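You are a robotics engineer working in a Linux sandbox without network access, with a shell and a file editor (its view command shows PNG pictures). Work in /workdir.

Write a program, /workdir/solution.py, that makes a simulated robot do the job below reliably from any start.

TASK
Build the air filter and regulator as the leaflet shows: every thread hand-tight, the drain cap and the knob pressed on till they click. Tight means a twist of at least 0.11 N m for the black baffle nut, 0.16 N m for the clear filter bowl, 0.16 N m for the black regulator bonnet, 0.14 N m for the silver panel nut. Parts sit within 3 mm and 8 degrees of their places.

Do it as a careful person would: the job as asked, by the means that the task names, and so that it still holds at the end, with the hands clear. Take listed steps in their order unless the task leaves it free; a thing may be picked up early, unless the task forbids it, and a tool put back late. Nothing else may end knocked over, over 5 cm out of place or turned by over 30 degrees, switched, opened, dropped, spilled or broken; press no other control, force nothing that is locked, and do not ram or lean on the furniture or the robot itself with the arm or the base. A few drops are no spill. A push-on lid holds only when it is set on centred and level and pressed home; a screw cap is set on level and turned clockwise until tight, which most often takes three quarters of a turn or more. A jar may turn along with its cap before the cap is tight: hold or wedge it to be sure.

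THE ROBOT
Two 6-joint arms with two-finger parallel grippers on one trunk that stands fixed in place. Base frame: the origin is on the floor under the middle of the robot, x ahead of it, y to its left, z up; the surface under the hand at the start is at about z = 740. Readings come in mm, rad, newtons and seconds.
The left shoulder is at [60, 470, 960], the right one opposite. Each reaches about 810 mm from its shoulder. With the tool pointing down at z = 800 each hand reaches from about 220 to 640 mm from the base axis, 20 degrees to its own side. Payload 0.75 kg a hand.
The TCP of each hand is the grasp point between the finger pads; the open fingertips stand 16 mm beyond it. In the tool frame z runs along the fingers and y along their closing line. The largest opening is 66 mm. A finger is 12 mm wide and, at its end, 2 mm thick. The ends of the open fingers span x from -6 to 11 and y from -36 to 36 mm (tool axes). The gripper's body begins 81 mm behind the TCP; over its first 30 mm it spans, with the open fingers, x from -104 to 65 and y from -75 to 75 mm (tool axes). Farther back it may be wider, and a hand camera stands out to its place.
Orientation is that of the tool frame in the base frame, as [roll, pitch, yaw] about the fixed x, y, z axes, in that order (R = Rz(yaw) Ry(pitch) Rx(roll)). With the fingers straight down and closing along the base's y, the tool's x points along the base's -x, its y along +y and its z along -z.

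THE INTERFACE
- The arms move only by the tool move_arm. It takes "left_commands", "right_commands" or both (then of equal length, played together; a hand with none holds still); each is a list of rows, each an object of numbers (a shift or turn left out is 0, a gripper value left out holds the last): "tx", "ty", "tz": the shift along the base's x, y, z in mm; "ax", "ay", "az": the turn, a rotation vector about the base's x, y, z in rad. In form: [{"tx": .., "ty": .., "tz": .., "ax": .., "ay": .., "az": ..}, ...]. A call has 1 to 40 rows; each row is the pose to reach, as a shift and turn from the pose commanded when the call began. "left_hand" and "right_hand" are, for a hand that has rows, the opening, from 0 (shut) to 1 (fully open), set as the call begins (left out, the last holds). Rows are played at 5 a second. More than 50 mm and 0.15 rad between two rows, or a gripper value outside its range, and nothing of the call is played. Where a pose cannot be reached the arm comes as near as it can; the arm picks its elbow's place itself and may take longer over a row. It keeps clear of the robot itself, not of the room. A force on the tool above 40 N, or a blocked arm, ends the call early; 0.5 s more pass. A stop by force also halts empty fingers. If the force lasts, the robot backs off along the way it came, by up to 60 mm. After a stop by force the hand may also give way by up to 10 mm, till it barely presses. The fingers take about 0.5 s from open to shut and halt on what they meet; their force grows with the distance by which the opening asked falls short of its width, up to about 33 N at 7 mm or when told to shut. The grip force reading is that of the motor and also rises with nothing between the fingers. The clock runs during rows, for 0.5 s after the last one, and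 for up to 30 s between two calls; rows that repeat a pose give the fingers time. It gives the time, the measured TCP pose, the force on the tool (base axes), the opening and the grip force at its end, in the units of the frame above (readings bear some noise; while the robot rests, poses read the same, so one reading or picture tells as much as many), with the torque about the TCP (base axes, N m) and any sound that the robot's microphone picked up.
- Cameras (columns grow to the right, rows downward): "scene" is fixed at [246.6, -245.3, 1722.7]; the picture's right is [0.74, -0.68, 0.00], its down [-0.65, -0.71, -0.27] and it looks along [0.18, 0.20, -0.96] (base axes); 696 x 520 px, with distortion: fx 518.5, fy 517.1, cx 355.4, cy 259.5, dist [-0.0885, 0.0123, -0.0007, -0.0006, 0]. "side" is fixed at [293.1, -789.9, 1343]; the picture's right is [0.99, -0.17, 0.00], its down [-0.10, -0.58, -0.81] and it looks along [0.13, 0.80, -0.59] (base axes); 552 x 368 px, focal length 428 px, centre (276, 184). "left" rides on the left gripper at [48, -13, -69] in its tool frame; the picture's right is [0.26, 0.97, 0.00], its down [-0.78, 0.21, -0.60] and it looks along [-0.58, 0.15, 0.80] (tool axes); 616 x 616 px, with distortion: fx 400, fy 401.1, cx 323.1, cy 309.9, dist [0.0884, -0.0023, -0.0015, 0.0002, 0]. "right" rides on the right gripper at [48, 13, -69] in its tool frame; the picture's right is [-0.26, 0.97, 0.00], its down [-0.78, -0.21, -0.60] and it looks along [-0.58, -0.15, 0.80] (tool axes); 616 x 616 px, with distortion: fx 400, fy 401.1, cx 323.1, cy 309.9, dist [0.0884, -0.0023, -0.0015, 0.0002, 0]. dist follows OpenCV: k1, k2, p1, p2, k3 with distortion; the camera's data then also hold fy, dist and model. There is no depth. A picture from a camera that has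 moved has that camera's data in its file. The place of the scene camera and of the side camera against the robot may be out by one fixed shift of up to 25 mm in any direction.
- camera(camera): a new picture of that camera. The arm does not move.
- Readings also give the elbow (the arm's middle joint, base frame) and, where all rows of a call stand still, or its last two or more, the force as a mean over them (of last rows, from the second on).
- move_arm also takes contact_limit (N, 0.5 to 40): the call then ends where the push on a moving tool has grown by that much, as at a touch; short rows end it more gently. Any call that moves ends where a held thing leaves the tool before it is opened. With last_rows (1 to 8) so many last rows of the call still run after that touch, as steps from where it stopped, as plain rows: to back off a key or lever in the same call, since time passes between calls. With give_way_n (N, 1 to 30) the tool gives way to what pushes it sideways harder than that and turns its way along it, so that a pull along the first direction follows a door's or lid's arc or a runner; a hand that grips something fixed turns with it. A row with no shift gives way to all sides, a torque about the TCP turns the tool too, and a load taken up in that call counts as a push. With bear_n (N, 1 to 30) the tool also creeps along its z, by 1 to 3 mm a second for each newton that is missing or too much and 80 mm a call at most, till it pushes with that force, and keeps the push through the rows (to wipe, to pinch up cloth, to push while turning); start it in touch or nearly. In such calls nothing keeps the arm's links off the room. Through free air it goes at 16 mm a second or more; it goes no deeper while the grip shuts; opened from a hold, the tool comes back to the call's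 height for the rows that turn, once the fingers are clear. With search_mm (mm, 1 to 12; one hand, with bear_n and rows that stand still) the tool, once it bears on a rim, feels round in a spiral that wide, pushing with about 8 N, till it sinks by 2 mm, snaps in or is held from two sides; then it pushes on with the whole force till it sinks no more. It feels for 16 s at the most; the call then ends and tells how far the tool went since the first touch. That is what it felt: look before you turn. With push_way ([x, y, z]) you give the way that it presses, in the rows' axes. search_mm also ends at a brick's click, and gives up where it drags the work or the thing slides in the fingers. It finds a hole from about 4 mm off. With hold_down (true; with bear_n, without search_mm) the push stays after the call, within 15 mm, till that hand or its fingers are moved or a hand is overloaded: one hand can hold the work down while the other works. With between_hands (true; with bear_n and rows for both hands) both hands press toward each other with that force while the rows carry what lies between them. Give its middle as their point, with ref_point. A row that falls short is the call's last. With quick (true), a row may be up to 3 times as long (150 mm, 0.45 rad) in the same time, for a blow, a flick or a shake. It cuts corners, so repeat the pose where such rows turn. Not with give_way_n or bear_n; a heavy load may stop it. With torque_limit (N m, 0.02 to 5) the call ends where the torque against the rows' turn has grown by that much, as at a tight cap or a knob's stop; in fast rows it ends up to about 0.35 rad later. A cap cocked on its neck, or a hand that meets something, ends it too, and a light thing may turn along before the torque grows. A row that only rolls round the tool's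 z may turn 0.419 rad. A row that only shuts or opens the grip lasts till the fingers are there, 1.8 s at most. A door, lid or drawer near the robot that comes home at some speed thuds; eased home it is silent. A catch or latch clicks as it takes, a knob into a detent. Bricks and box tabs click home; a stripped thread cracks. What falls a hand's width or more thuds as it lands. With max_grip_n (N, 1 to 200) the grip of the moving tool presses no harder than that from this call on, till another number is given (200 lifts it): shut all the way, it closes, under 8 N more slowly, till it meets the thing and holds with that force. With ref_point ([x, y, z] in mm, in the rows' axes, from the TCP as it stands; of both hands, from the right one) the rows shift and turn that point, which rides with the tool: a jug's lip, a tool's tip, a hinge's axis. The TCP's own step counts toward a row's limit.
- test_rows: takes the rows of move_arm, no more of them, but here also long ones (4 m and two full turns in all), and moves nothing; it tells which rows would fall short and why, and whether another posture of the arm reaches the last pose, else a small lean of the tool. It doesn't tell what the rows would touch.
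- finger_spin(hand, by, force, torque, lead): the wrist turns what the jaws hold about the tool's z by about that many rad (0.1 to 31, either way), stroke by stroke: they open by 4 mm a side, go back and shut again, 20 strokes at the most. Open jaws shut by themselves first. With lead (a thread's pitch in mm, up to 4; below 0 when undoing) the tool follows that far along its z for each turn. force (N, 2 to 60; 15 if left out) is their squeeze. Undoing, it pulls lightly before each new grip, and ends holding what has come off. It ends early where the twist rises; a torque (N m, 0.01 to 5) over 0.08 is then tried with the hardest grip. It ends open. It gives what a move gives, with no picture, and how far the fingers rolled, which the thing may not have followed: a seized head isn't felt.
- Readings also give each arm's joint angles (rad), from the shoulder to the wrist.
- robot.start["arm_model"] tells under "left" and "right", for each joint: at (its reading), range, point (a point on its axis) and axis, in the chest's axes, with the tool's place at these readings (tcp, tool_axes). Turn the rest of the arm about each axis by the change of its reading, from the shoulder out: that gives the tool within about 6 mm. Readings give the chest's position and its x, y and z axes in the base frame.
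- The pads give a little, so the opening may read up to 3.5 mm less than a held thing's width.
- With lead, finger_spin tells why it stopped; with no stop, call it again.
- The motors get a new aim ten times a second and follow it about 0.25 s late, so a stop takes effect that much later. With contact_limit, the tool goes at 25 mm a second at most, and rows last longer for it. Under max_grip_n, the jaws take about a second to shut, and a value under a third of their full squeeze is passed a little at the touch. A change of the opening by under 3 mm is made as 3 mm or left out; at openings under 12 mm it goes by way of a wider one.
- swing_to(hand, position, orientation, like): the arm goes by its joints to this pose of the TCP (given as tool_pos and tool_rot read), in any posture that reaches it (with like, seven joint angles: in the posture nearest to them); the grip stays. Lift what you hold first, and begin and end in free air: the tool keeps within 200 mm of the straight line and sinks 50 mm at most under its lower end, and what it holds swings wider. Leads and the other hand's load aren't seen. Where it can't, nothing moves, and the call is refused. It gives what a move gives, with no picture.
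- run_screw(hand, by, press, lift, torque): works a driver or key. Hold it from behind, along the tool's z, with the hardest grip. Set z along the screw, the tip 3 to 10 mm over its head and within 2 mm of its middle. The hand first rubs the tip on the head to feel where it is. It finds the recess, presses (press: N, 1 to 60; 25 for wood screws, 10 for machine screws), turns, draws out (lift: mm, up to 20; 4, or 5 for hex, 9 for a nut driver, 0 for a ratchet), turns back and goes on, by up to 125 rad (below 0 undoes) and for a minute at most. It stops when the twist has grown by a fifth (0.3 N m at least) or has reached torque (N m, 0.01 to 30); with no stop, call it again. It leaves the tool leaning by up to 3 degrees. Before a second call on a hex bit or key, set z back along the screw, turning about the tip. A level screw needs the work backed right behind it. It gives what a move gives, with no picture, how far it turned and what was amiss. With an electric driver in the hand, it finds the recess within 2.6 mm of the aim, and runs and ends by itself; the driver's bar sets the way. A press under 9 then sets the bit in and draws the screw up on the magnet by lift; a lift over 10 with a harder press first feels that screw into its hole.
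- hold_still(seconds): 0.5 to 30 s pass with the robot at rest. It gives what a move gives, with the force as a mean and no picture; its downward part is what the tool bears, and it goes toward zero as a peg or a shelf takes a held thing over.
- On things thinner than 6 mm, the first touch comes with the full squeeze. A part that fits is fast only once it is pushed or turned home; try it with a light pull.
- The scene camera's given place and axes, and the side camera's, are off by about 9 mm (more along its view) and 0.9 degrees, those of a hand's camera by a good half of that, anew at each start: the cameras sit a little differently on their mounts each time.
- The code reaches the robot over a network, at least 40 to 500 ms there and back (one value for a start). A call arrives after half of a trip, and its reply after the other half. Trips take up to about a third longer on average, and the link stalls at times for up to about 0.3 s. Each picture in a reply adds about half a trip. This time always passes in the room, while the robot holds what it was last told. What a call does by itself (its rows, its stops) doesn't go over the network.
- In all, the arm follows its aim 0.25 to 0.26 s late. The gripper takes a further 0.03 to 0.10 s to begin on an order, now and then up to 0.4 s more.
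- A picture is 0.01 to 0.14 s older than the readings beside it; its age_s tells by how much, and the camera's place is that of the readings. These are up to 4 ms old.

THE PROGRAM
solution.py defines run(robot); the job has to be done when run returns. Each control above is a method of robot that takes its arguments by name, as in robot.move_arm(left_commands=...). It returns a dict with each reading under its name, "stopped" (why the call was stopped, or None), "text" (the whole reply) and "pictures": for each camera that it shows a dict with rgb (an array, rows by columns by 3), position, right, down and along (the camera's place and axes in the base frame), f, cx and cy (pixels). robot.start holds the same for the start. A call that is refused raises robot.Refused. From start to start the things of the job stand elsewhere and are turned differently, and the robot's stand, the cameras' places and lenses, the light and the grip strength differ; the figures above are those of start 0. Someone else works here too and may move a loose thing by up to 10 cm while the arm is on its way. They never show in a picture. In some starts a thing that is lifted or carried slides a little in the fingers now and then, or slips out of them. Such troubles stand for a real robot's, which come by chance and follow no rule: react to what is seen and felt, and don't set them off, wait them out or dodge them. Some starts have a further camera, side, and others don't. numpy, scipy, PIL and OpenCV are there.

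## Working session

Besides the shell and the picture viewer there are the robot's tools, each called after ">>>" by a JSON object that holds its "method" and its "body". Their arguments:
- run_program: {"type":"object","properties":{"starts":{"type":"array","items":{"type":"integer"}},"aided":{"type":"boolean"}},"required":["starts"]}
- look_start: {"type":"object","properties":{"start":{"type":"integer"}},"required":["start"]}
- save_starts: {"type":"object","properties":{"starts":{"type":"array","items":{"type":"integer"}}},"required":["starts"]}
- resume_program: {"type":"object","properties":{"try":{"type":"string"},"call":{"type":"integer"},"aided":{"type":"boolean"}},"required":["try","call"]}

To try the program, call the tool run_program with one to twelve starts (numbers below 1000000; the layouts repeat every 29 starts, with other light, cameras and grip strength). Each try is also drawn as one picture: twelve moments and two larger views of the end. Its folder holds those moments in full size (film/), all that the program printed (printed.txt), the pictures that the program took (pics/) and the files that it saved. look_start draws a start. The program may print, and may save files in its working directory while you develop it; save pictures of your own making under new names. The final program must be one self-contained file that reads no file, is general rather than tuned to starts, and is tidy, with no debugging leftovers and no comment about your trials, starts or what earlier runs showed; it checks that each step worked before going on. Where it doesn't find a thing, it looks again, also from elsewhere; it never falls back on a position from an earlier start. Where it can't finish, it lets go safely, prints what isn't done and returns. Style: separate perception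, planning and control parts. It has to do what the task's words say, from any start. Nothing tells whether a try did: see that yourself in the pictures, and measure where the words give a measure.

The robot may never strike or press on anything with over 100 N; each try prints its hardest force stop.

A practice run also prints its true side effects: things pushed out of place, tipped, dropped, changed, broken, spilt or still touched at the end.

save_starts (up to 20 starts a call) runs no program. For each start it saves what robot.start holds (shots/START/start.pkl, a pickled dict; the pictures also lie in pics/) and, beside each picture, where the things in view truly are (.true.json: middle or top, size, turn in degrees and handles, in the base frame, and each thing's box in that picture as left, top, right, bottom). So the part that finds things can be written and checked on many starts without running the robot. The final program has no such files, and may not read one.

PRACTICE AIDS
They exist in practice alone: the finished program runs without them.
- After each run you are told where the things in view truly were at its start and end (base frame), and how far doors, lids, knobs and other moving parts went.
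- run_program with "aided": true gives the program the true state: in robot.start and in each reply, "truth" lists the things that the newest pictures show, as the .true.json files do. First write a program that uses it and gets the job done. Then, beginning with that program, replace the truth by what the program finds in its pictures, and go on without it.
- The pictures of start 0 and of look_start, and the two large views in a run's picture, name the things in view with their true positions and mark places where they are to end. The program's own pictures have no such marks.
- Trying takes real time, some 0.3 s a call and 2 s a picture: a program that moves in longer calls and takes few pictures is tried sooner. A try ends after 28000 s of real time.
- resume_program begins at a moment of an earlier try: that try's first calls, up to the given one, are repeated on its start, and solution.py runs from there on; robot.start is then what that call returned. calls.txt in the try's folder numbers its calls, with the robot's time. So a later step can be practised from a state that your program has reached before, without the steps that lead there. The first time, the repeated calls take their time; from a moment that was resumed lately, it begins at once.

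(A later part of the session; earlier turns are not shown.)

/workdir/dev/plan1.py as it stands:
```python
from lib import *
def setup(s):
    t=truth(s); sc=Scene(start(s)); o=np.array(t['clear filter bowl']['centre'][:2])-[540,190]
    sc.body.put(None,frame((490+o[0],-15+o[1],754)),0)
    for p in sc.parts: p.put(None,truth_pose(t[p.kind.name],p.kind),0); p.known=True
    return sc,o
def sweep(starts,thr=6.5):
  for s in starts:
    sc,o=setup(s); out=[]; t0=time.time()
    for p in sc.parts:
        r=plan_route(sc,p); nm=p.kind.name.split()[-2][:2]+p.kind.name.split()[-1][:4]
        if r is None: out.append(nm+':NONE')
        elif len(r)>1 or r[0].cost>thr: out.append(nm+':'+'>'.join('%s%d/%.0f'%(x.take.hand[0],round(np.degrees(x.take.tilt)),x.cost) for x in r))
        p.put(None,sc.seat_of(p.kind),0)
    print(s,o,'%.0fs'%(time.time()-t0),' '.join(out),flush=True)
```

```bash
cd /workdir && cat src/80_job.py dev/rec.py dev/full.py mk.sh; cat lib.py
```

```text
# =====================================================================================
# The job
# =====================================================================================

class Job(Handler):
    TRIES = 8

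    def work(self):
        for step in (self.build, self.empty_hands):
            try:
                step()
            except (Setback, self.robot.Refused) as trouble:
                print(f"Stopped: {trouble}")
        undone = [part.kind.name for part in self.scene.parts if not part.home]
        print("Not done: " + ", ".join(undone) if undone else "All parts are home.")

    def build(self):
        parts = self.scene.parts
        self.persist("getting ready", self.wake)
        self.persist("looking round", self.search, parts)
        for part in parts:
            self.persist(part.kind.name, self.clear, part, tries=4, needed=False)
        for count, part in enumerate(parts, 1):
            self.check(count - 1)
            self.persist(part.kind.name, self.mount, parts[:count])

    def persist(self, name, step, *arguments, tries=TRIES, needed=True):
        """Does a step, and after each setback sorts itself out and tries again."""
        for _ in range(tries):
            try:
                if self.upset:
                    self.recover()
                return step(*arguments)
            except (Setback, self.robot.Refused) as trouble:
                print(f"Setback, {name}: {trouble}")
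                self.upset = True
        if needed:
            raise Setback(f"gave up on: {name}")

    def clear(self, part):
        """Moves a part to an open place while it can still be reached."""
        if part.known and plan_clearing(self.scene, part):
            self.locate(part)
            carry = plan_clearing(self.scene, part)
            if carry:
                self.move(part, carry)

    def mount(self, parts):
        """Sees to it that these parts are home, in their order."""
        for part in parts:
            if not part.on:
                self.fetch(part)
                self.check("on%d" % parts.index(part))
            if part.home:
                continue
            if part.kind.push:
                press(self, part)
            elif not Turning(self, part).tighten():
                print(f"The {part.kind.name} is down and turns no farther, but its twist could not be felt.")
            part.home = True
            self.review()
        if not all(part.home for part in parts):
            raise Setback("an earlier part has shifted")

    def fetch(self, part):
        """Brings a part from wherever it is onto its seat."""
        for _ in range(6):
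            self.locate(part)
            if part.on:
                return
            carry = plan_carry(self.scene, part)
            if carry is None:
                self.move_neighbour(part)
            else:
                self.move(part, carry)
            if part.on:
                return
        raise Setback("it does not get to its seat")

    def locate(self, part):
        over_seat = part.known and np.hypot(*self.scene.on_seat(part)[0][:2]) < 20
        if not (over_seat and self.examine(part)):
            self.search([part])
        if not part.known and not self.examine(part):
            raise Setback("it is nowhere to be seen")

    def move(self, part, carry):
        arm = self.arms[carry.take.hand]
        self.trace("carry", part.kind.name, carry.to_seat, carry.cost, carry.leave, self.off(part))
        self.pick(part, carry.take)
        if carry.to_seat:
            self.set_on(arm, carry.leave)
            self.find_on_stack(part, self.arms.values())
            if not part.on:
                raise Setback("it does not sit as it should")
        else:
            self.set_down(arm, carry.leave, carry.goal.pose)

    def move_neighbour(self, part):
        """Makes room for the fingers by taking away the nearest loose part."""
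        def gap(other):
            return np.linalg.norm(other.middle - part.middle) - other.kind.reach - part.kind.reach

        near = [other for other in self.scene.parts if other is not part and other.known and not other.on]
        for other in takewhile(lambda other: gap(other) < 80, sorted(near, key=gap)):
            self.locate(other)
            carry = plan_carry(self.scene, other, to_seat=False)
            if carry:
                return self.move(other, carry)
        raise Setback("there is no way to take it")

    def review(self):
        """Checks that the loose parts on top of each stack still sit as they should."""
        for axis in (REGULATOR, FILTER):
            for part in reversed([part for part in self.scene.parts if part.on and part.kind.axis is axis]):
                if not (part.home and part.kind.proud):
                    self.examine(part)
                if part.on:
                    break

    def empty_hands(self):
        """Puts a held part back where it was taken, and brings both hands clear."""
        for arm in self.arms.values():
            if arm.held is None:
                arm.set_fingers(min(arm.model.opening + 10, FULL_OPENING))
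                continue
            arm.set_fingers(0, arm.held.kind.squeeze)
            if arm.model.opening > 0.4 * min(arm.grasp.hold.width, 8):
                self.set_down(arm, arm.grasp, arm.origin)
            else:
                self.release(arm)
        for arm in self.arms.values():
            arm.park()

    def recover(self):
        self.empty_hands()
        self.review()
        self.upset = False


def run(robot):
    Job(robot).work()


# ---- dev only ----
import pickle, time, re, glob
np.set_printoptions(suppress=True, linewidth=200, precision=1)
class Rec:
    """records all calls"""
    def __init__(s, robot): s._r = robot; s.start = robot.start; s.Refused = robot.Refused; s.log = [dict(f='start', k={}, r=s._slim(robot.start, True))]; s.note = {}; s.base = 0; s.checks = {}
    def _slim(s, r, keep=False):
        d = dict(r); d['pictures'] = {c: {**p, 'rgb': cv2.imencode('.png', p['rgb'])[1] if keep else None} for c, p in r.get('pictures', {}).items()}
        return d
    def n(s): return s.base + len(s.log) - 1
    def __getattr__(s, f):
        def call(**k):
            r = getattr(s._r, f)(**k); s.log.append(dict(f=f, k=k, r=s._slim(r), note=dict(s.note), n=s.n() + 1, fits=[]))
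            odd = [l for l in r['text'].split('\n') if not re.match(r'(left|right)(_| joints allow)|time_s|chest|truth|stops so far', l) and l.strip()] if f != 'camera' else []
            if r.get('stopped') or odd: print('!!', s.n(), f, (' | '.join(odd) or r.get('stopped')).replace('; the commanded pose is now the measured one', ' [reset]')[:300])
            return r
        return call
    def save(s): pickle.dump(s.log, open('log.pkl', 'wb')); pickle.dump(s.checks, open('checks.pkl', 'wb'))
def truth_pose(t, kind):
    a, b = np.radians(t['yaw']), np.radians(t['tilt'])
    up = np.array([np.cos(a) * np.sin(b), np.sin(a) * np.sin(b), np.cos(b)])
    return pointing(np.array(t['centre']) - up * kind.height / 2, up)
def _fmt(x):
    if isinstance(x, Grasp): return '%s h%.0f/w%.0f/r%.0f t%.0f s%.0f c%.0f' % (x.hand, x.hold.height, x.hold.width, x.hold.room, *np.degrees([x.tilt, x.spin, x.cant]))
    if isinstance(x, np.ndarray) and x.shape == (6,): x = x * np.repeat([1, 57.3], 3)
    return str(np.round(x, 1)) if isinstance(x, (float, np.floating)) else str(x)
import builtins
def _trace(self, *a): builtins.print(REC[0].n(), *map(_fmt, a), file=open('trace.txt', 'a'))
def print(*a): builtins.print(*a); _trace(None, '##', *a)
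Job.trace = _trace
Arm.trace = lambda self, d: _trace(self, ' miss', self.hand, d)
REC = []
_fit = Scene.fit
def _logged_fit(self, hand, picture, link):
    cam = self.hands[hand].camera; before = link.seen_from(cam); s = _fit(self, hand, picture, link)
    if REC and 'fits' in REC[0].log[-1]:
        f = EdgeFit(picture, link.shapes, self.blockers(hand, link)); pose = before if s is None else s.pose
        REC[0].log[-1]['fits'].append(dict(name=link.kind.name if isinstance(link, Part) else 'body', before=before, pose=pose, doubt=self.belief.doubt(cam, link),
            support=s and s.support, surprise=s and s.surprise, px=picture.project(apply(pose, f.outline(pose)[:, 0])).astype(np.float32),
            camera=cam.pose, parts=[p.pose.astype(np.float32) if p.known else None for p in self.parts], body=self.body.pose, tools={h: (m.tool.pose, m.opening) for h, m in self.hands.items()}))
    return s
Scene.fit = _logged_fit
def get_state(job):
    B = job.scene.belief; ix = {id(l): i for i, l in enumerate(B.links)}
    plain = lambda o, skip=(): {k: v for k, v in vars(o).items() if isinstance(v, (bool, int, float, str, np.ndarray, type(None))) and k not in skip}
    return pickle.loads(pickle.dumps(dict(cov=B.covariance, links=[(ix.get(id(l.parent)), plain(l, ('parent',))) for l in B.links],
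        hands={h: plain(m) for h, m in job.scene.hands.items()}, arms={h: (plain(a, ('held',)), ix.get(id(a.held)), a.grasp and __import__('dataclasses').astuple(a.grasp)) for h, a in job.arms.items()})))
def set_state(job, st):
    B = job.scene.belief; B.covariance = st['cov']
    for l, (p, d) in zip(B.links, st['links']): l.parent = None if p is None else B.links[p]; vars(l).update(d)
    for h, m in job.scene.hands.items(): vars(m).update(st['hands'][h]); m.tool.shapes = finger_shapes(round(m.opening, 1))
    for h, a in job.arms.items():
        a.adrift = False; vars(a).update(st['arms'][h][0])
        i = st['arms'][h][1]; a.held = None if i is None else B.links[i]
        g = st['arms'][h][2] if len(st['arms'][h]) > 2 else None; a.grasp = g and Grasp(g[0], Hold(*g[1]), *g[2:])
def check(job, name):
    r = job.robot; r.checks[name] = (r.n(), get_state(job), r.first); job.trace('CHECK', name)
def begin(robot, resume=None):
    robot = Rec(robot); robot.first = robot.log[0]['r']
    if resume:
        n, st, first = pickle.load(open(glob.glob('/workdir/runs/%s*/checks.pkl' % resume[0])[0], 'rb'))[resume[1]]
        now = robot.start; robot.first = first
        robot.start = {**first, 'pictures': {c: {**p, 'rgb': cv2.imdecode(p['rgb'], -1)} for c, p in first['pictures'].items()}}
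    job = Job(robot); REC[:] = [robot, job]
    if resume:
        set_state(job, st); robot.base = n
        if 'left_tool_pos' in now:
            print('resumed', [np.abs(difference(read_pose(now, h), job.scene.hands[h].read)).max().round(2) for h in HANDS]); job.scene.follow(now)
    return job
def _tz(self, kind):
    for d in self.robot.log[:-6:-1]:
        for t in d['r'].get('truth', []):
            if t['name'] == kind.name: return 'TRUE %s y%d t%d' % (np.round(apply(inverse(self.scene.body.pose), t['centre']) - kind.axis - UP * kind.height / 2, 0).tolist(), t['yaw'], t['tilt'])
Job.tz = _tz
Job.check = lambda self, name: check(self, name)
def _off(self, part):
    pose = part.seen_from(self.scene.body)
    return np.r_[pose[:3, 3] - part.kind.axis, np.degrees(pose[:2, 2])]
Job.off = _off
def _found(self, parts, finds):
    T = {t['name']: t for d in self.robot.log for t in d['r'].get('truth', [])}; out = []
    for p in parts:
        m = max([f.merit for f in sorted_out(finds, 0.1) if f.rest.kind is p.kind], default=0)
        e = np.linalg.norm(p.middle - T[p.kind.name]['centre']) if p.known and p.kind.name in T else -1
        if len(parts) == 1 or m < .35 or e > 8: out.append('%s %.2f e%.0f' % (p.kind.name, m, e))
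    return ', '.join(out)
Job.found = _found
def run(robot):
    job = begin(robot, RESUME); t0, c0 = time.time(), time.process_time()
    try: go(job)
    except Setback as e: print('SETBACK', e)
    finally: job.robot.save(); print('calls', job.robot.n(), 'real %.0f cpu %.0f MB %d' % (time.time() - t0, time.process_time() - c0, __import__('resource').getrusage(0).ru_maxrss / 1000))
def go_on(job):
    def build():
        for count, part in enumerate(job.scene.parts, 1):
            if not part.home: job.check(count - 1); job.persist(part.kind.name, job.mount, job.scene.parts[:count])
            if count >= LAST: break
    job.build = build; job.work()
LAST = 16
RESUME=None
def go(job): job.work()
#!/bin/sh
# usage: sh mk.sh dev/eN.py
cat src/*.py dev/rec.py "$@" > solution.py
import glob as _g, json, pickle, glob, time, sys, os
for _f in sorted(_g.glob('/workdir/src/*.py')): exec(compile(open(_f).read(),_f,'exec'))
sys.path.insert(0,'/workdir')
from sheet import sheet
np.set_printoptions(suppress=True,linewidth=200,precision=2)
def truth(s):
    th={}
    for f in glob.glob(f'/workdir/shots/{s}/pics/*.true.json'):
        for t in json.load(open(f))['things']: th[t['name']]=t
    return th
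def start(s): return pickle.load(open(f'/workdir/shots/{s}/start.pkl','rb'))
def draw(pic,uv,k=1,col=(0,255,255),box=None,gamma=0.7,im=None):
    if box is None: box=(0,0,pic.rgb.shape[1],pic.rgb.shape[0])
    if im is None:
        a=np.pad(pic.rgb,((400,400),(400,400),(0,0)))[box[1]+400:box[3]+400,box[0]+400:box[2]+400,::-1]
        im=cv2.resize((255*(a/255.)**gamma).astype('u1'),None,fx=k,fy=k,interpolation=cv2.INTER_CUBIC)
    for u,v in np.asarray(uv).reshape(-1,2):
        if abs(u)<5000 and abs(v)<5000: cv2.circle(im,(int(round(((u-box[0]+.5)*k-.5)*16)),int(round(((v-box[1]+.5)*k-.5)*16))),10 if k<2 else 16,col,-1,cv2.LINE_AA,4)
    return im
def loadlog(run):
    f=(glob.glob(f'/workdir/runs/{run}/log.pkl')+glob.glob(f'/workdir/runs/{run}*/log.pkl'))[0]
    L=pickle.load(open(f,'rb'))
    files=sorted((x for x in glob.glob(os.path.dirname(f)+'/pics/*.png') if '/000_' not in x),key=lambda x:int(os.path.basename(x).split('_')[0]))
    for d in L: d.setdefault('n',0)
    for d,x in zip([d for d in L if d['f']=='camera'][::-1],files[::-1]): d['file']=x
    return L
def picof(d,cam=None):
    cam=cam or d['k']['camera']; p=dict(d['r']['pictures'][cam])
    p['rgb']=cv2.imread(d['file'])[...,::-1].copy(); return Picture(p)
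def wire(pic,T,corners,im,k=1,col=(0,255,255)):
    c=np.asarray(corners,float)
    for i in range(len(c)):
        for j in range(i):
            if (np.abs(c[i]-c[j])>1e-6).sum()==1:
                P=pic.project(apply(T,np.linspace(c[i],c[j],8)))
                cv2.polylines(im,[np.rint((P+.5)*k).astype(np.int32)],False,col,1,cv2.LINE_AA)
    return im
def box_corners(low, high): return np.array(list(product(*zip(low, high))), float)
def truth_pose(t, kind):
    a, b = np.radians(t['yaw']), np.radians(t['tilt'])
    up = np.array([np.cos(a) * np.sin(b), np.sin(a) * np.sin(b), np.cos(b)])
    return pointing(np.array(t['centre']) - up * kind.height / 2, up)
def fitsheet(run,sel,k=1,half=None,cols=5,scale=1.,L=None,dots=True):
    """sel: call numbers (or filter); crops about the fitted parts"""
    L=L or loadlog(run); ims=[]; lab=[]; last={}
    for d in L:
        if d['f']!='camera': continue
        last[d['k']['camera']]=d; d['own']=[]
        for f in d['fits']:
            h=hand_of(f); last[h]['own'].append(f)
    for d in L:
        if d['f']!='camera' or not (sel(d) if callable(sel) else d['n'] in sel): continue
        h=d['k']['camera']; pic=picof(d); F=[f for f in d['own'] if f['name'] not in('body','mat')]; box=None
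        if half and F: c=pic.project(F[-1]['pose'][:3,3] if not len(F[-1]['px']) else np.r_[0,0,1.]).astype(int) if not len(F[-1]['px']) else F[-1]['px'].mean(0).astype(int); box=(c[0]-half,c[1]-half,c[0]+half,c[1]+half)
        elif half: continue
        im=draw(pic,[],k,box=box)
        for f in d['own'] if dots else (): im=draw(pic,f['px'],k,(0,255,255) if f['name'] in('body','mat') else (0,0,255),box,im=im)
        ims.append(im); lab.append('%d%s '%(d['n'],h[0])+' '.join('%s %.2f/%.0f'%(f['name'].split()[-1][:4],f['support'] or 0,f['surprise'] or 0) for f in d['own']))
    sheet(ims,'/workdir/v/a.png',cols,scale,lab)
def survey_views(s,run='012'):
    L=pickle.load(open('/workdir/runs/%s_start%d/log.pkl'%(run,s),'rb')); V=[]
    for d in L:
        if d['f']=='camera' and d['k']['camera']!='scene' and d.get('fits'):
            h=d['k']['camera']; p=dict(d['r']['pictures'][h]); p['rgb']=cv2.imdecode(p['rgb'],-1); f=d['fits'][0]
            cam=f['body']@inverse(f['pose']); fix=cam@inverse(f['camera'])
            V.append(dict(n=d['n'],hand=h,pic=Picture(p),camera=cam,body=f['body'],support=f['support'],tools={k:((fix if k==h else np.eye(4))@t,o) for k,(t,o) in f['tools'].items()}))
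    return V
class _L:
    def __init__(s,**k): vars(s).update(k)
def view_scene(v,s=None):
    sc=Scene(start(0)); sc.mat.put(None,v.get('mat',v['body']),0); sc.body.put(sc.mat,inverse(sc.mat.pose)@v['body'],0)
    for h,m in sc.hands.items():
        t,o=v['tools'][h]; m.tool.put(None,t,0); m.tool.shapes=finger_shapes(round(o,1))
        if h==v['hand']: m.camera.put(None,v['camera'],0)
    return sc
def scene_of(d,unknown=()):
    """the scene as believed at a camera call (after its body fit)"""
    f=d['fits'][0]; h=d['k']['camera']
    ok=f['name']=='body' and f['support'] and f['support']>.6
    cam=f['body']@inverse(f['pose']) if ok else f['camera']; fix=cam@inverse(f['camera'])
    sc=view_scene(dict(hand=h,camera=cam,body=f['body'],tools={k:((fix if k==h else np.eye(4))@t,o) for k,(t,o) in f['tools'].items()}))
    for i,(p,T) in enumerate(zip(sc.parts,f['parts'])):
        if T is not None and i not in unknown: p.lies(sc.body,inverse(f['body'])@T.astype(float),np.ones(6)*.01)
    return sc
def joint_log(L):
    """per move: n, hand, aims [rows+1,6], angles before, after, call"""
    out=[]; cmd={}; prev={}
    for d in L:
        r,k=d['r'],d['k']
        if d['f']=='swing_to': cmd[k['hand']]=frame(k['position'],Rotation.from_euler('xyz',k['orientation']).as_matrix())
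        if d['f']=='move_arm':
            for h in HANDS:
                if h+'_commands' not in k or h not in cmd: continue
                if r['stopped'] or 'out of reach' in r['text']: del cmd[h]; continue
                R=np.array([list(x.values()) for x in k[h+'_commands']]); A=joints_for(h,np.array([cmd[h]]+[nudged(cmd[h],x) for x in R])); cmd[h]=nudged(cmd[h],R[-1])
                out.append((d['n'],h,A,prev.get(h),joints_for(h,read_pose(r,h)),d))
        if 'left_tool_pos' in r: prev={h:joints_for(h,read_pose(r,h)) for h in HANDS}
    return out
def hand_of(f): return min(HANDS,key=lambda h:np.linalg.norm(apply(f['tools'][h][0],[48,0,-69])-f['camera'][:3,3]))
def mat_colours(L):
    M={}
    for d in L[:14]:
        if d['f']=='camera' and d['k']['camera']!='scene' and d['k']['camera'] not in M: M[d['k']['camera']]=Clutter(scene_of(d),d['k']['camera'],picof(d)).mat_colour
    return M
def pair_scene(L,n,M):
    """scene and pictures of the two camera calls ending at n"""
    D={d['n']:d for d in L}; F=D[n]['fits']; f=F[-1]
    sc=view_scene(dict(hand=None,body=f['body'],mat=f.get('mat',f['body']),tools=f['tools']))
    for g in F:
        sc.hands[hand_of(g)].camera.put(None,g['camera'] if g['name']!='body' else g['body']@inverse(g['pose']),0)
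    for p,T in zip(sc.parts,f['parts']):
        if T is not None: p.lies(sc.body,inverse(f['body'])@T.astype(float),np.ones(6)*.01)
    for h in HANDS: sc.hands[h].mat_colour=M[h]
    return sc,{D[k]['k']['camera']:picof(D[k]) for k in (n-1,n)}
```

```bash
cd /workdir && for s in 0 3 6 20; do echo == $s; grep -v " miss " runs/037_start$s/trace.txt | grep -E "##|CHECK" | tr '\n' ';' | cut -c1-1500; echo; done; cat dev/fake2.py; cat dev/plan2.py; cat dev/hunt.py
```

```text
== 0
30 CHECK 0;96 CHECK on0;96 CHECK 1;116 ## !! 116 move_arm stopped in row 16 (left hand): the force on the tool passed its limit at 56 N (the readings are from after the stop) (hand on the other arm) [reset];116 ## Setback, red bowl seal: stopped in row 16 (left hand): the force on the tool passed its limit at 56 N (the readings are from after the stop) (hand on the other arm); the commanded pose is now the measured one;140 ## Setback, red bowl seal: it is not where it was;154 ## Setback, red bowl seal: it is not where it was;168 ## Setback, red bowl seal: it is not where it was;182 ## Setback, red bowl seal: it is not where it was;196 ## Setback, red bowl seal: it is not where it was;210 ## Setback, red bowl seal: it is not where it was;224 ## Setback, red bowl seal: it is not where it was;224 ## Stopped: gave up on: red bowl seal;226 ## Not done: red bowl seal, brass poppet, white swirl vane, white valve seat, bronze filter element, black diaphragm, black baffle nut, green main spring, steel spring button, black regulator bonnet, clear filter bowl, silver panel nut, black bowl guard, blue adjusting knob, orange drain cap;226 ## calls 226 real 546 cpu 123 MB 298;

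== 3
62 CHECK 0;100 CHECK on0;100 CHECK 1;129 ## !! 129 move_arm right hand out of reach, approached as far as the arm can: row 4 (row 4: the arm would meet the other arm; short by 8.0 mm and 0.017 rad);129 ## Setback, red bowl seal: the arm fell short;132 ## !! 132 move_arm left hand out of reach, approached as far as the arm can: row 1 (row 1: the arm would meet the other arm; short by 7.0 mm and 0.017 rad);132 ## Setback, red bowl seal: the arm fell short;135 ## !! 135 move_arm left hand out of reach, approached as far as the arm can: row 1 (row 1: the arm would meet the other arm; short by 9.0 mm and 0.017 rad);135 ## Setback, red bowl seal: the arm fell short;138 ## !! 138 move_arm left hand out of reach, approached as far as the arm can: row 1 (row 1: the arm would meet the other arm; short by 10.0 mm and 0.017 rad);138 ## Setback, red bowl seal: the arm fell short;141 ## !! 141 move_arm left hand out of reach, approached as far as the arm can: row 1 (row 1: the arm would meet the other arm; short by 9.0 mm and 0.017 rad);141 ## Setback, red bowl seal: the arm fell short;144 ## !! 144 move_arm left hand out of reach, approached as far as the arm can: row 1 (row 1: the arm would meet the other arm; short by 9.0 mm and 0.017 rad);144 ## Setback, red bowl seal: the arm fell short;147 ## !! 147 move_arm left hand out of reach, approached as far as the arm can: row 1 (row 1: the arm would meet the other arm; short by 9.0 mm and 0.017 rad);147 ## Setback, red bowl seal: the arm fe

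== 6
56 CHECK 0;151 ## Setback, small valve spring: it does not go on;208 CHECK on0;208 CHECK 1;250 CHECK on1;270 CHECK 2;336 CHECK on2;336 CHECK 3;383 CHECK on3;383 CHECK 4;424 CHECK on4;424 CHECK 5;492 CHECK on5;492 CHECK 6;534 CHECK on6;534 CHECK 7;577 CHECK on7;622 ## !! 622 move_arm stopped in row 5 (left hand): the held thing left the tool [reset];622 ## Setback, black baffle nut: stopped in row 5 (left hand): the held thing left the tool; the commanded pose is now the measured one;777 CHECK 8;843 CHECK on8;843 CHECK 9;888 CHECK on9;888 CHECK 10;960 ## Setback, black regulator bonnet: it is nowhere to be seen;1043 ## Setback, black regulator bonnet: it is nowhere to be seen;1090 ## Setback, black regulator bonnet: it is nowhere to be seen;1153 ## Setback, black regulator bonnet: it is nowhere to be seen;1203 ## Setback, black regulator bonnet: it is nowhere to be seen;1253 ## Setback, black regulator bonnet: it is nowhere to be seen;1303 ## Setback, black regulator bonnet: it is nowhere to be seen;1353 ## Setback, black regulator bonnet: it is nowhere to be seen;1353 ## Stopped: gave up on: black regulator bonnet;1355 ## Not done: small valve spring, brass poppet, white valve seat, black diaphragm, green main spring, steel spring button, black regulator bonnet, clear filter bowl, silver panel nut, black bowl guard, blue adjusting knob, orange drain cap;1355 ## calls 1355 real 3748 cpu 301 MB 343;

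== 20
61 CHECK 0;103 CHECK on0;103 CHECK 1;122 ## !! 122 move_arm heard: thud | stopped in row 14 (right hand): the held thing left the tool [reset];122 ## Setback, red bowl seal: stopped in row 14 (right hand): the held thing left the tool; the commanded pose is now the measured one;139 CHECK on1;156 ## Setback, red bowl seal: it did not go home;183 ## Setback, red bowl seal: it did not go home;210 ## Setback, red bowl seal: it did not go home;238 ## Setback, red bowl seal: it did not go home;265 ## Setback, red bowl seal: it did not go home;292 ## Setback, red bowl seal: it did not go home;322 ## Setback, red bowl seal: it did not go home;322 ## Stopped: gave up on: red bowl seal;324 ## Not done: red bowl seal, brass poppet, white swirl vane, white valve seat, bronze filter element, black diaphragm, black baffle nut, green main spring, steel spring button, black regulator bonnet, clear filter bowl, silver panel nut, black bowl guard, blue adjusting knob, orange drain cap;324 ## calls 324 real 925 cpu 167 MB 301;

# kinematic dry run with an oracle in place of vision
exec(open('dev/fake.py').read().split("G['Scene'].sight=")[0])
S=int(os.environ.get('S',0)); T=truth(S); o=np.array(T['clear filter bowl']['centre'][:2])-[540,190]
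def sight(self,hand,picture,link,support=0.5):
    if isinstance(link,G['Part']) and link.on and link.kind.twist and link.offset[2,3]>link.kind.seat: link.offset=shifted(link.offset,-1.0*UP)
    return True
G['Scene'].sight=sight
def afar(self,pic): self.body.put(None,frame((490+o[0],-15+o[1],754)),0); return True
G['Scene'].sight_body_from_afar=afar
def search(self,parts):
    for p in parts:
        if not p.known: p.lies(self.scene,inverse(self.scene.body.pose)@truth_pose(T[p.kind.name],p.kind),(1,)*6)
        else: self.view(apply(inverse(self.scene.body.pose),p.middle)*[1,1,0],175,1.1)
G['Crew'].search=search
G['Clutter']=lambda *a:None
G['Arm'].grips=lambda *a:True
f=Fake(S); G['run'](f); print(f.calls,f.rows)
exec(open('dev/plan1.py').read())
def show(r): return ">".join("%s%d%s%s/%.0f"%(x.take.hand[0],round(np.degrees(x.take.tilt)),"c%d"%round(np.degrees(x.take.cant)) if x.take.cant else "","w" if x.take.hold.dislike else "",x.cost) for x in r)
def sweep2(starts,thr=7):
  for s in starts:
    sc,o=setup(s); out=[]; t0=time.time(); nm=lambda p:p.kind.name.split()[-2][:2]+p.kind.name.split()[-1][:4]
    for p in sc.parts:
        r=plan_clearing(sc,p)
        if r: out.append('['+nm(p)+':'+show([r])+']'); p.put(None,r.goal.pose,0)
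    t1=time.time()
    for p in sc.parts:
        R=[]
        while len(R)<5:
            r=plan_carry(sc,p)
            if r is None: out.append(nm(p)+':NONE'); break
            R.append(r); p.put(None,r.goal.pose,0)
            if r.to_seat: break
        if len(R)>1 or R and R[0].cost>thr: out.append(nm(p)+':'+show(R))
        p.put(None,sc.seat_of(p.kind),0)
    print(s,o,'%.0f+%.0fs'%(t1-t0,time.time()-t1),' '.join(out),flush=True)
exec(open('lib.py').read())
np.set_printoptions(precision=1)
for s,cases in ((20,((139,1),(278,1),(133,0))),(6,((208,0),(250,1),(336,2),(383,3),(424,4),(534,6),(577,7),(843,8),(888,9),(208,2),(336,4),(250,3),(843,9),(492,7),(888,12)))):
    L=loadlog('037_start%d'%s); M=mat_colours(L)
    for n,i in cases:
        sc,P=pair_scene(L,n,M); p=sc.parts[i]; t=time.time(); H=Hunt(sc,p,P); m,T=H.best(Hunt.cells_over(p.kind))
        print(s,n,p.kind.name,'%.2f'%m,T[:3,3]-p.kind.axis-UP*p.kind.seat,T[:3,2].round(2).tolist(),'%.1fs'%(time.time()-t))
print(len(Hunt.cells_on_body(KINDS[0])))
```

```bash
cd /workdir && grep -v " miss " runs/037_start6/trace.txt | cut -c1-150 | sed -n 1,125p
```

```text
56 found brass poppet 0.21 e8, white valve seat 0.55 e8, green main spring 0.68 e8, steel spring button 0.43 e9, black regulator bonnet 0.49 e8, silve
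56 CHECK 0
58 found small valve spring 0.46 e7
58 carry small valve spring True 3.0 right h18/w12/r14 t30 s40 c0 [-94.1 -89.7  -2.2   0.   -0. ]
69 pick right h18/w12/r14 t30 s20 c0 12.2
71 held 1 [-1.4 -0.2  1.8 -0.4  1.2  0.2]
75 held 1 [-1.8 -0.4  2.4 -0.6  1.5  0.4]
91 at [ 0.1 -0.5 64.4  0.  -0. ] None
94 down 57.2 [ 0.5  0.  61.2  0.7  0.3] [2.7, 1.7, 6.1]
97 held 1 [-1.6 -0.4  2.2 -1.7  2.5  1. ]
109 at [ 0.1 -0.4 65.   0.   0. ] None
112 down 57.2 [ 0.   1.2 61.3  0.1 -0.1] [3.9, 3.8, 4.8]
115 held 1 [-2.7 -0.4  2.5 -1.8  4.9  1. ]
130 at [-0.  -0.  65.4  0.2 -0. ] None
133 down 57.2 [-0.8  0.  61.5  0.8  0.8] [-3.1, -4.5, 6.2]
136 held 1 [-2.6 -0.3  2.  -1.9  8.3  1. ]
147 at [ 0.4 -0.2 65.2  0.  -0.1] None
150 down 57.2 [ 1.   0.1 61.4  0.5  1. ] [-0.3, -1.3, 5.2]
151 ## Setback, small valve spring: it does not go on
163 found small valve spring 0.33 e7
163 carry small valve spring True 3.0 right h18/w12/r14 t30 s40 c0 [-96.3 -90.2  -2.2   0.   -0. ]
175 pick right h18/w12/r14 t30 s20 c0 11.5
177 held 1 [-0.6 -0.1  0.  -0.6  3.3  0.3]
181 held 1 [-0.1 -0.1 -0.9 -0.4  3.1  0.2]
197 at [-0.6 -1.  62.9  0.3  0.2] None
200 down 57.2 [-1.2 -0.8 55.3  0.8  0.4] [3.2, 2.3, 3.5]
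203 down 54.2 [-1.1 -0.7 54.3 -0.5 -0.4] [15.4, 14.0, -4.2]
204 down 51.2 [-0.6  0.2 54.  -0.2 -0. ] [-7.7, -8.8, 2.5]
208 on 2 True [ 0.3  0.2 49.8 -0.6 -0.2] TRUE [-6.0, -3.0, 50.0] y153 t0
208 CHECK on0
208 CHECK 1
211 found red bowl seal 0.66 e5
211 carry red bowl seal True 6.2 left h4/w3/r10 t50 s0 c0 [-144.8   86.8    4.2    0.    -0. ]
223 pick left h4/w3/r10 t50 s50 c0 2.1
225 held 1 [-0.5  0.2  1.8 -1.2 -6.9  1.8]
230 held 1 [-0.4  0.4  2.4 -0.8 -6.9  1.5]
242 at [-0.1 -0.1 65.6  0.  -0. ] None
245 down 65.2 [-0.2  0.5 63.2 -0.1 -0.1] [-2.8, 3.8, 2.8]
246 down 62.2 [ 0.6 -0.8 62.  -0.1 -0. ] [-9.0, 12.2, 2.4]
250 on 2 True [-0.2 -0.9 58.2 -2.1 -4. ] TRUE [-6.0, -4.0, 58.0] y-144 t5
250 CHECK on1
258 push [ 2.  -0.   6.6] [2.7, -1.0, 7.8]
259 push [0.3 1.2 1.3] [-0.7, 0.1, 5.3]
260 push [0.  1.4 0.4] [0.2, 1.4, 8.4]
264 pressed left h5/w46/r0 t25 s320 c0 1 [-0.1 -0.1 47.1 -0.7  0.3] TRUE [-5.0, -2.0, 47.0] y-144 t0
270 on 2 True [ 0.5  0.5 50.3 -0.1 -0.1] TRUE [-5.0, -2.0, 50.0] y154 t0
270 CHECK 2
273 found brass poppet 0.24 e7
273 carry brass poppet False 4.1 right h13/w15/r14 t-50 s200 c0 [-209.  -117.1   -6.8  -56.6    8.9]
284 pick right h13/w15/r14 t-50 s180 c0 14.9
286 held 1 [ 0.5  0.2 -0.9  0.  -0.5  0. ]
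297 found brass poppet 0.80 e5
297 carry brass poppet True 2.4 right h13/w15/r14 t35 s40 c0 [-121.7  102.4   -2.1   -0.     0. ]
309 pick right h13/w15/r14 t35 s60 c0 14.9
311 held 1 [-1.2 -0.2  1.4 -0.2 -0.5  0.1]
315 held 1 [-1.1 -0.2  1.5  0.1 -0.2 -0.1]
328 at [-0.1 -0.4 73.5 -0.   0.3] [ 0.2  0.4 50.3  0.6  0.2]
331 down 67.4 [-1.8 -0.9 66.9  0.3  0.2] [-5.4, -2.9, 2.7]
332 down 64.4 [ 0.  -0.4 65.   0.3  0. ] [-12.5, -9.9, 1.6]
336 on 2 True [-0.3 -0.2 63.  -0.6  0.2] TRUE [-6.0, -3.0, 63.0] y23 t0
336 CHECK on2
336 CHECK 3
339 found white swirl vane 0.77 e5
339 carry white swirl vane True 2.5 left h6/w33/r14 t20 s320 c0 [-144.5  167.    -2.4    0.1   -0. ]
348 pick left h6/w33/r14 t20 s0 c0 32.3
350 held 1 [-0.2  0.1  0.4 -0.1 -0.7  0. ]
355 held 1 [ 0.2  0.1 -0.2  0.1  0.  -0. ]
368 at [ -0.8   0.  119.2   0.   -0.1] None
371 down 111.2 [ -0.7  -0.1 110.1   0.    0.1] [1.9, -1.9, 3.4]
372 down 101.2 [ -0.2   1.  100.1   0.1  -0.3] [-4.8, 2.0, 2.9]
373 down 91.2 [-0.2  0.  90.4  0.4 -0.3] [2.4, -1.8, 4.4]
374 down 81.2 [-0.2  0.2 80.2  0.2 -0.3] [2.6, -1.9, 3.7]
375 down 71.2 [-0.5  0.5 69.9  0.1 -0.1] [2.1, -2.8, 3.6]
378 down 66.4 [-0.6  0.3 65.8 -0.3  0.5] [-0.3, 0.5, 3.6]
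379 down 63.4 [ 0.5 -0.1 63.8 -0.1  0.2] [-13.3, 11.6, 0.8]
383 on 2 True [ 0.2  0.2 62.   0.4  0. ] TRUE [-5.0, -2.0, 62.0] y-130 t0
383 CHECK on3
383 CHECK 4
386 found white valve seat 0.70 e8
386 carry white valve seat True 2.7 right h12/w28/r14 t35 s40 c0 [-144.7 -236.6   -2.3    0.     0. ]
395 pick right h12/w28/r14 t35 s120 c0 26.9
397 held 1 [-0.2 -0.  -0.1 -0.  -0.   0. ]
402 held 1 [ 0.1 -0.  -0.5  0.   0.1 -0. ]
412 at [-1.1  0.1 96.1  0.2 -0.2] [-0.3 -0.2 62.9 -0.6  0.1]
415 down 88.5 [-0.4 -1.3 87.6  0.2  0. ] [0.1, 0.1, 3.5]
416 down 78.5 [-0.8 -0.3 77.4  0.4  0.2] [-0.8, -1.4, 3.6]
419 down 66.4 [-0.7  0.3 65.6  0.2  0.2] [0.0, -1.1, 4.1]
420 down 63.4 [-0.2  0.4 63.7 -0.  -0.2] [2.1, 2.0, 4.2]
424 on 2 True [-0.6  0.7 62.   0.3  0.1] TRUE [-6.0, -2.0, 61.0] y-170 t0
424 CHECK on4
424 CHECK 5
427 found bronze filter element 0.79 e4
427 carry bronze filter element True 2.1 left h17/w26/r14 t20 s320 c0 [-144.6  242.6   -2.2   -0.2   -0.1]
436 pick left h17/w26/r14 t20 s300 c0 25.0
438 held 1 [-0.1  0.1 -0.  -0.2 -0.4  0.1]
443 held 1 [ 0.7  0.1  1.9 -0.2 -0.5  0.1]
458 at [ -1.3  -1.1 118.4   0.4   0. ] None
461 down 111.2 [  0.8  -1.6 114.6   0.4  -0.1] [4.2, -2.9, 6.6]
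464 held 1 [ 0.7  0.1  1.9 -0.2  0.2  0.1]
479 at [  0.3  -0.3 123.3  -0.    0.1] None
482 down 111.2 [  0.1  -0.1 112.8  -0.2   0.3] [0.8, -2.9, 3.1]
483 down 101.2 [ -0.6  -0.3 101.1   0.    0.3] [-2.1, 1.7, 1.8]
484 down 91.2 [-0.  -0.6 92.8 -0.   0.2] [2.7, -1.2, 4.6]
487 down 78.4 [-0.7 -0.6 81.5 -0.1  0.4] [2.5, -1.8, 3.6]
488 down 75.4 [ 0.  -0.6 77.4 -0.2  0.2] [-6.3, 5.7, 1.6]
492 on 2 True [-0.  -0.8 73.8  0.  -0.1] TRUE [-5.0, -3.0, 74.0] y-77 t0
492 CHECK on5
492 CHECK 6
496 found black diaphragm 0.83 e6
496 carry black diaphragm True 2.7 right h8/w14/r14 t35 s40 c0 [-193.8   60.6   -1.9    0.     0. ]
507 pick right h8/w14/r14 t35 s40 c0 12.0
509 held 1 [ 0.3  0.2 -1.6  0.2 -0.2 -0.1]
513 held 1 [-0.3  0.  -0.5  0.1 -1.  -0.5]
526 at [-0.6  0.2 97.8  0.1 -0.2] [-0.3 -0.2 62.9 -0.6  0. ]
529 down 89.6 [-1.5 -1.4 86.9 -0.1  0.1] [-12.2, -12.6, -0.6]
530 down 86.6 [-1.1  0.1 86.7 -0.1  0. ] [-9.0, -9.6, 1.1]
534 on 2 True [-1.9  1.3 85.8 -0.2  0. ] TRUE [-7.0, -1.0, 85.0] y83 t0
534 CHECK on6
534 CHECK 7
537 found black baffle nut 0.62 e5
537 carry black baffle nut True 2.1 left h11/w22/r14 t25 s320 c0 [ 61.7 247.4  -2.3  -0.   -0. ]
549 pick left h11/w22/r14 t25 s270 c0 22.5
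551 held 1 [-0.3  0.   0.1 -0.3 -0.4  0.1]
556 held 1 [-0.1  0.1 -0.3 -0.   0.   0. ]
569 at [  0.2  -0.8 119.1   0.1   0.3] None
```

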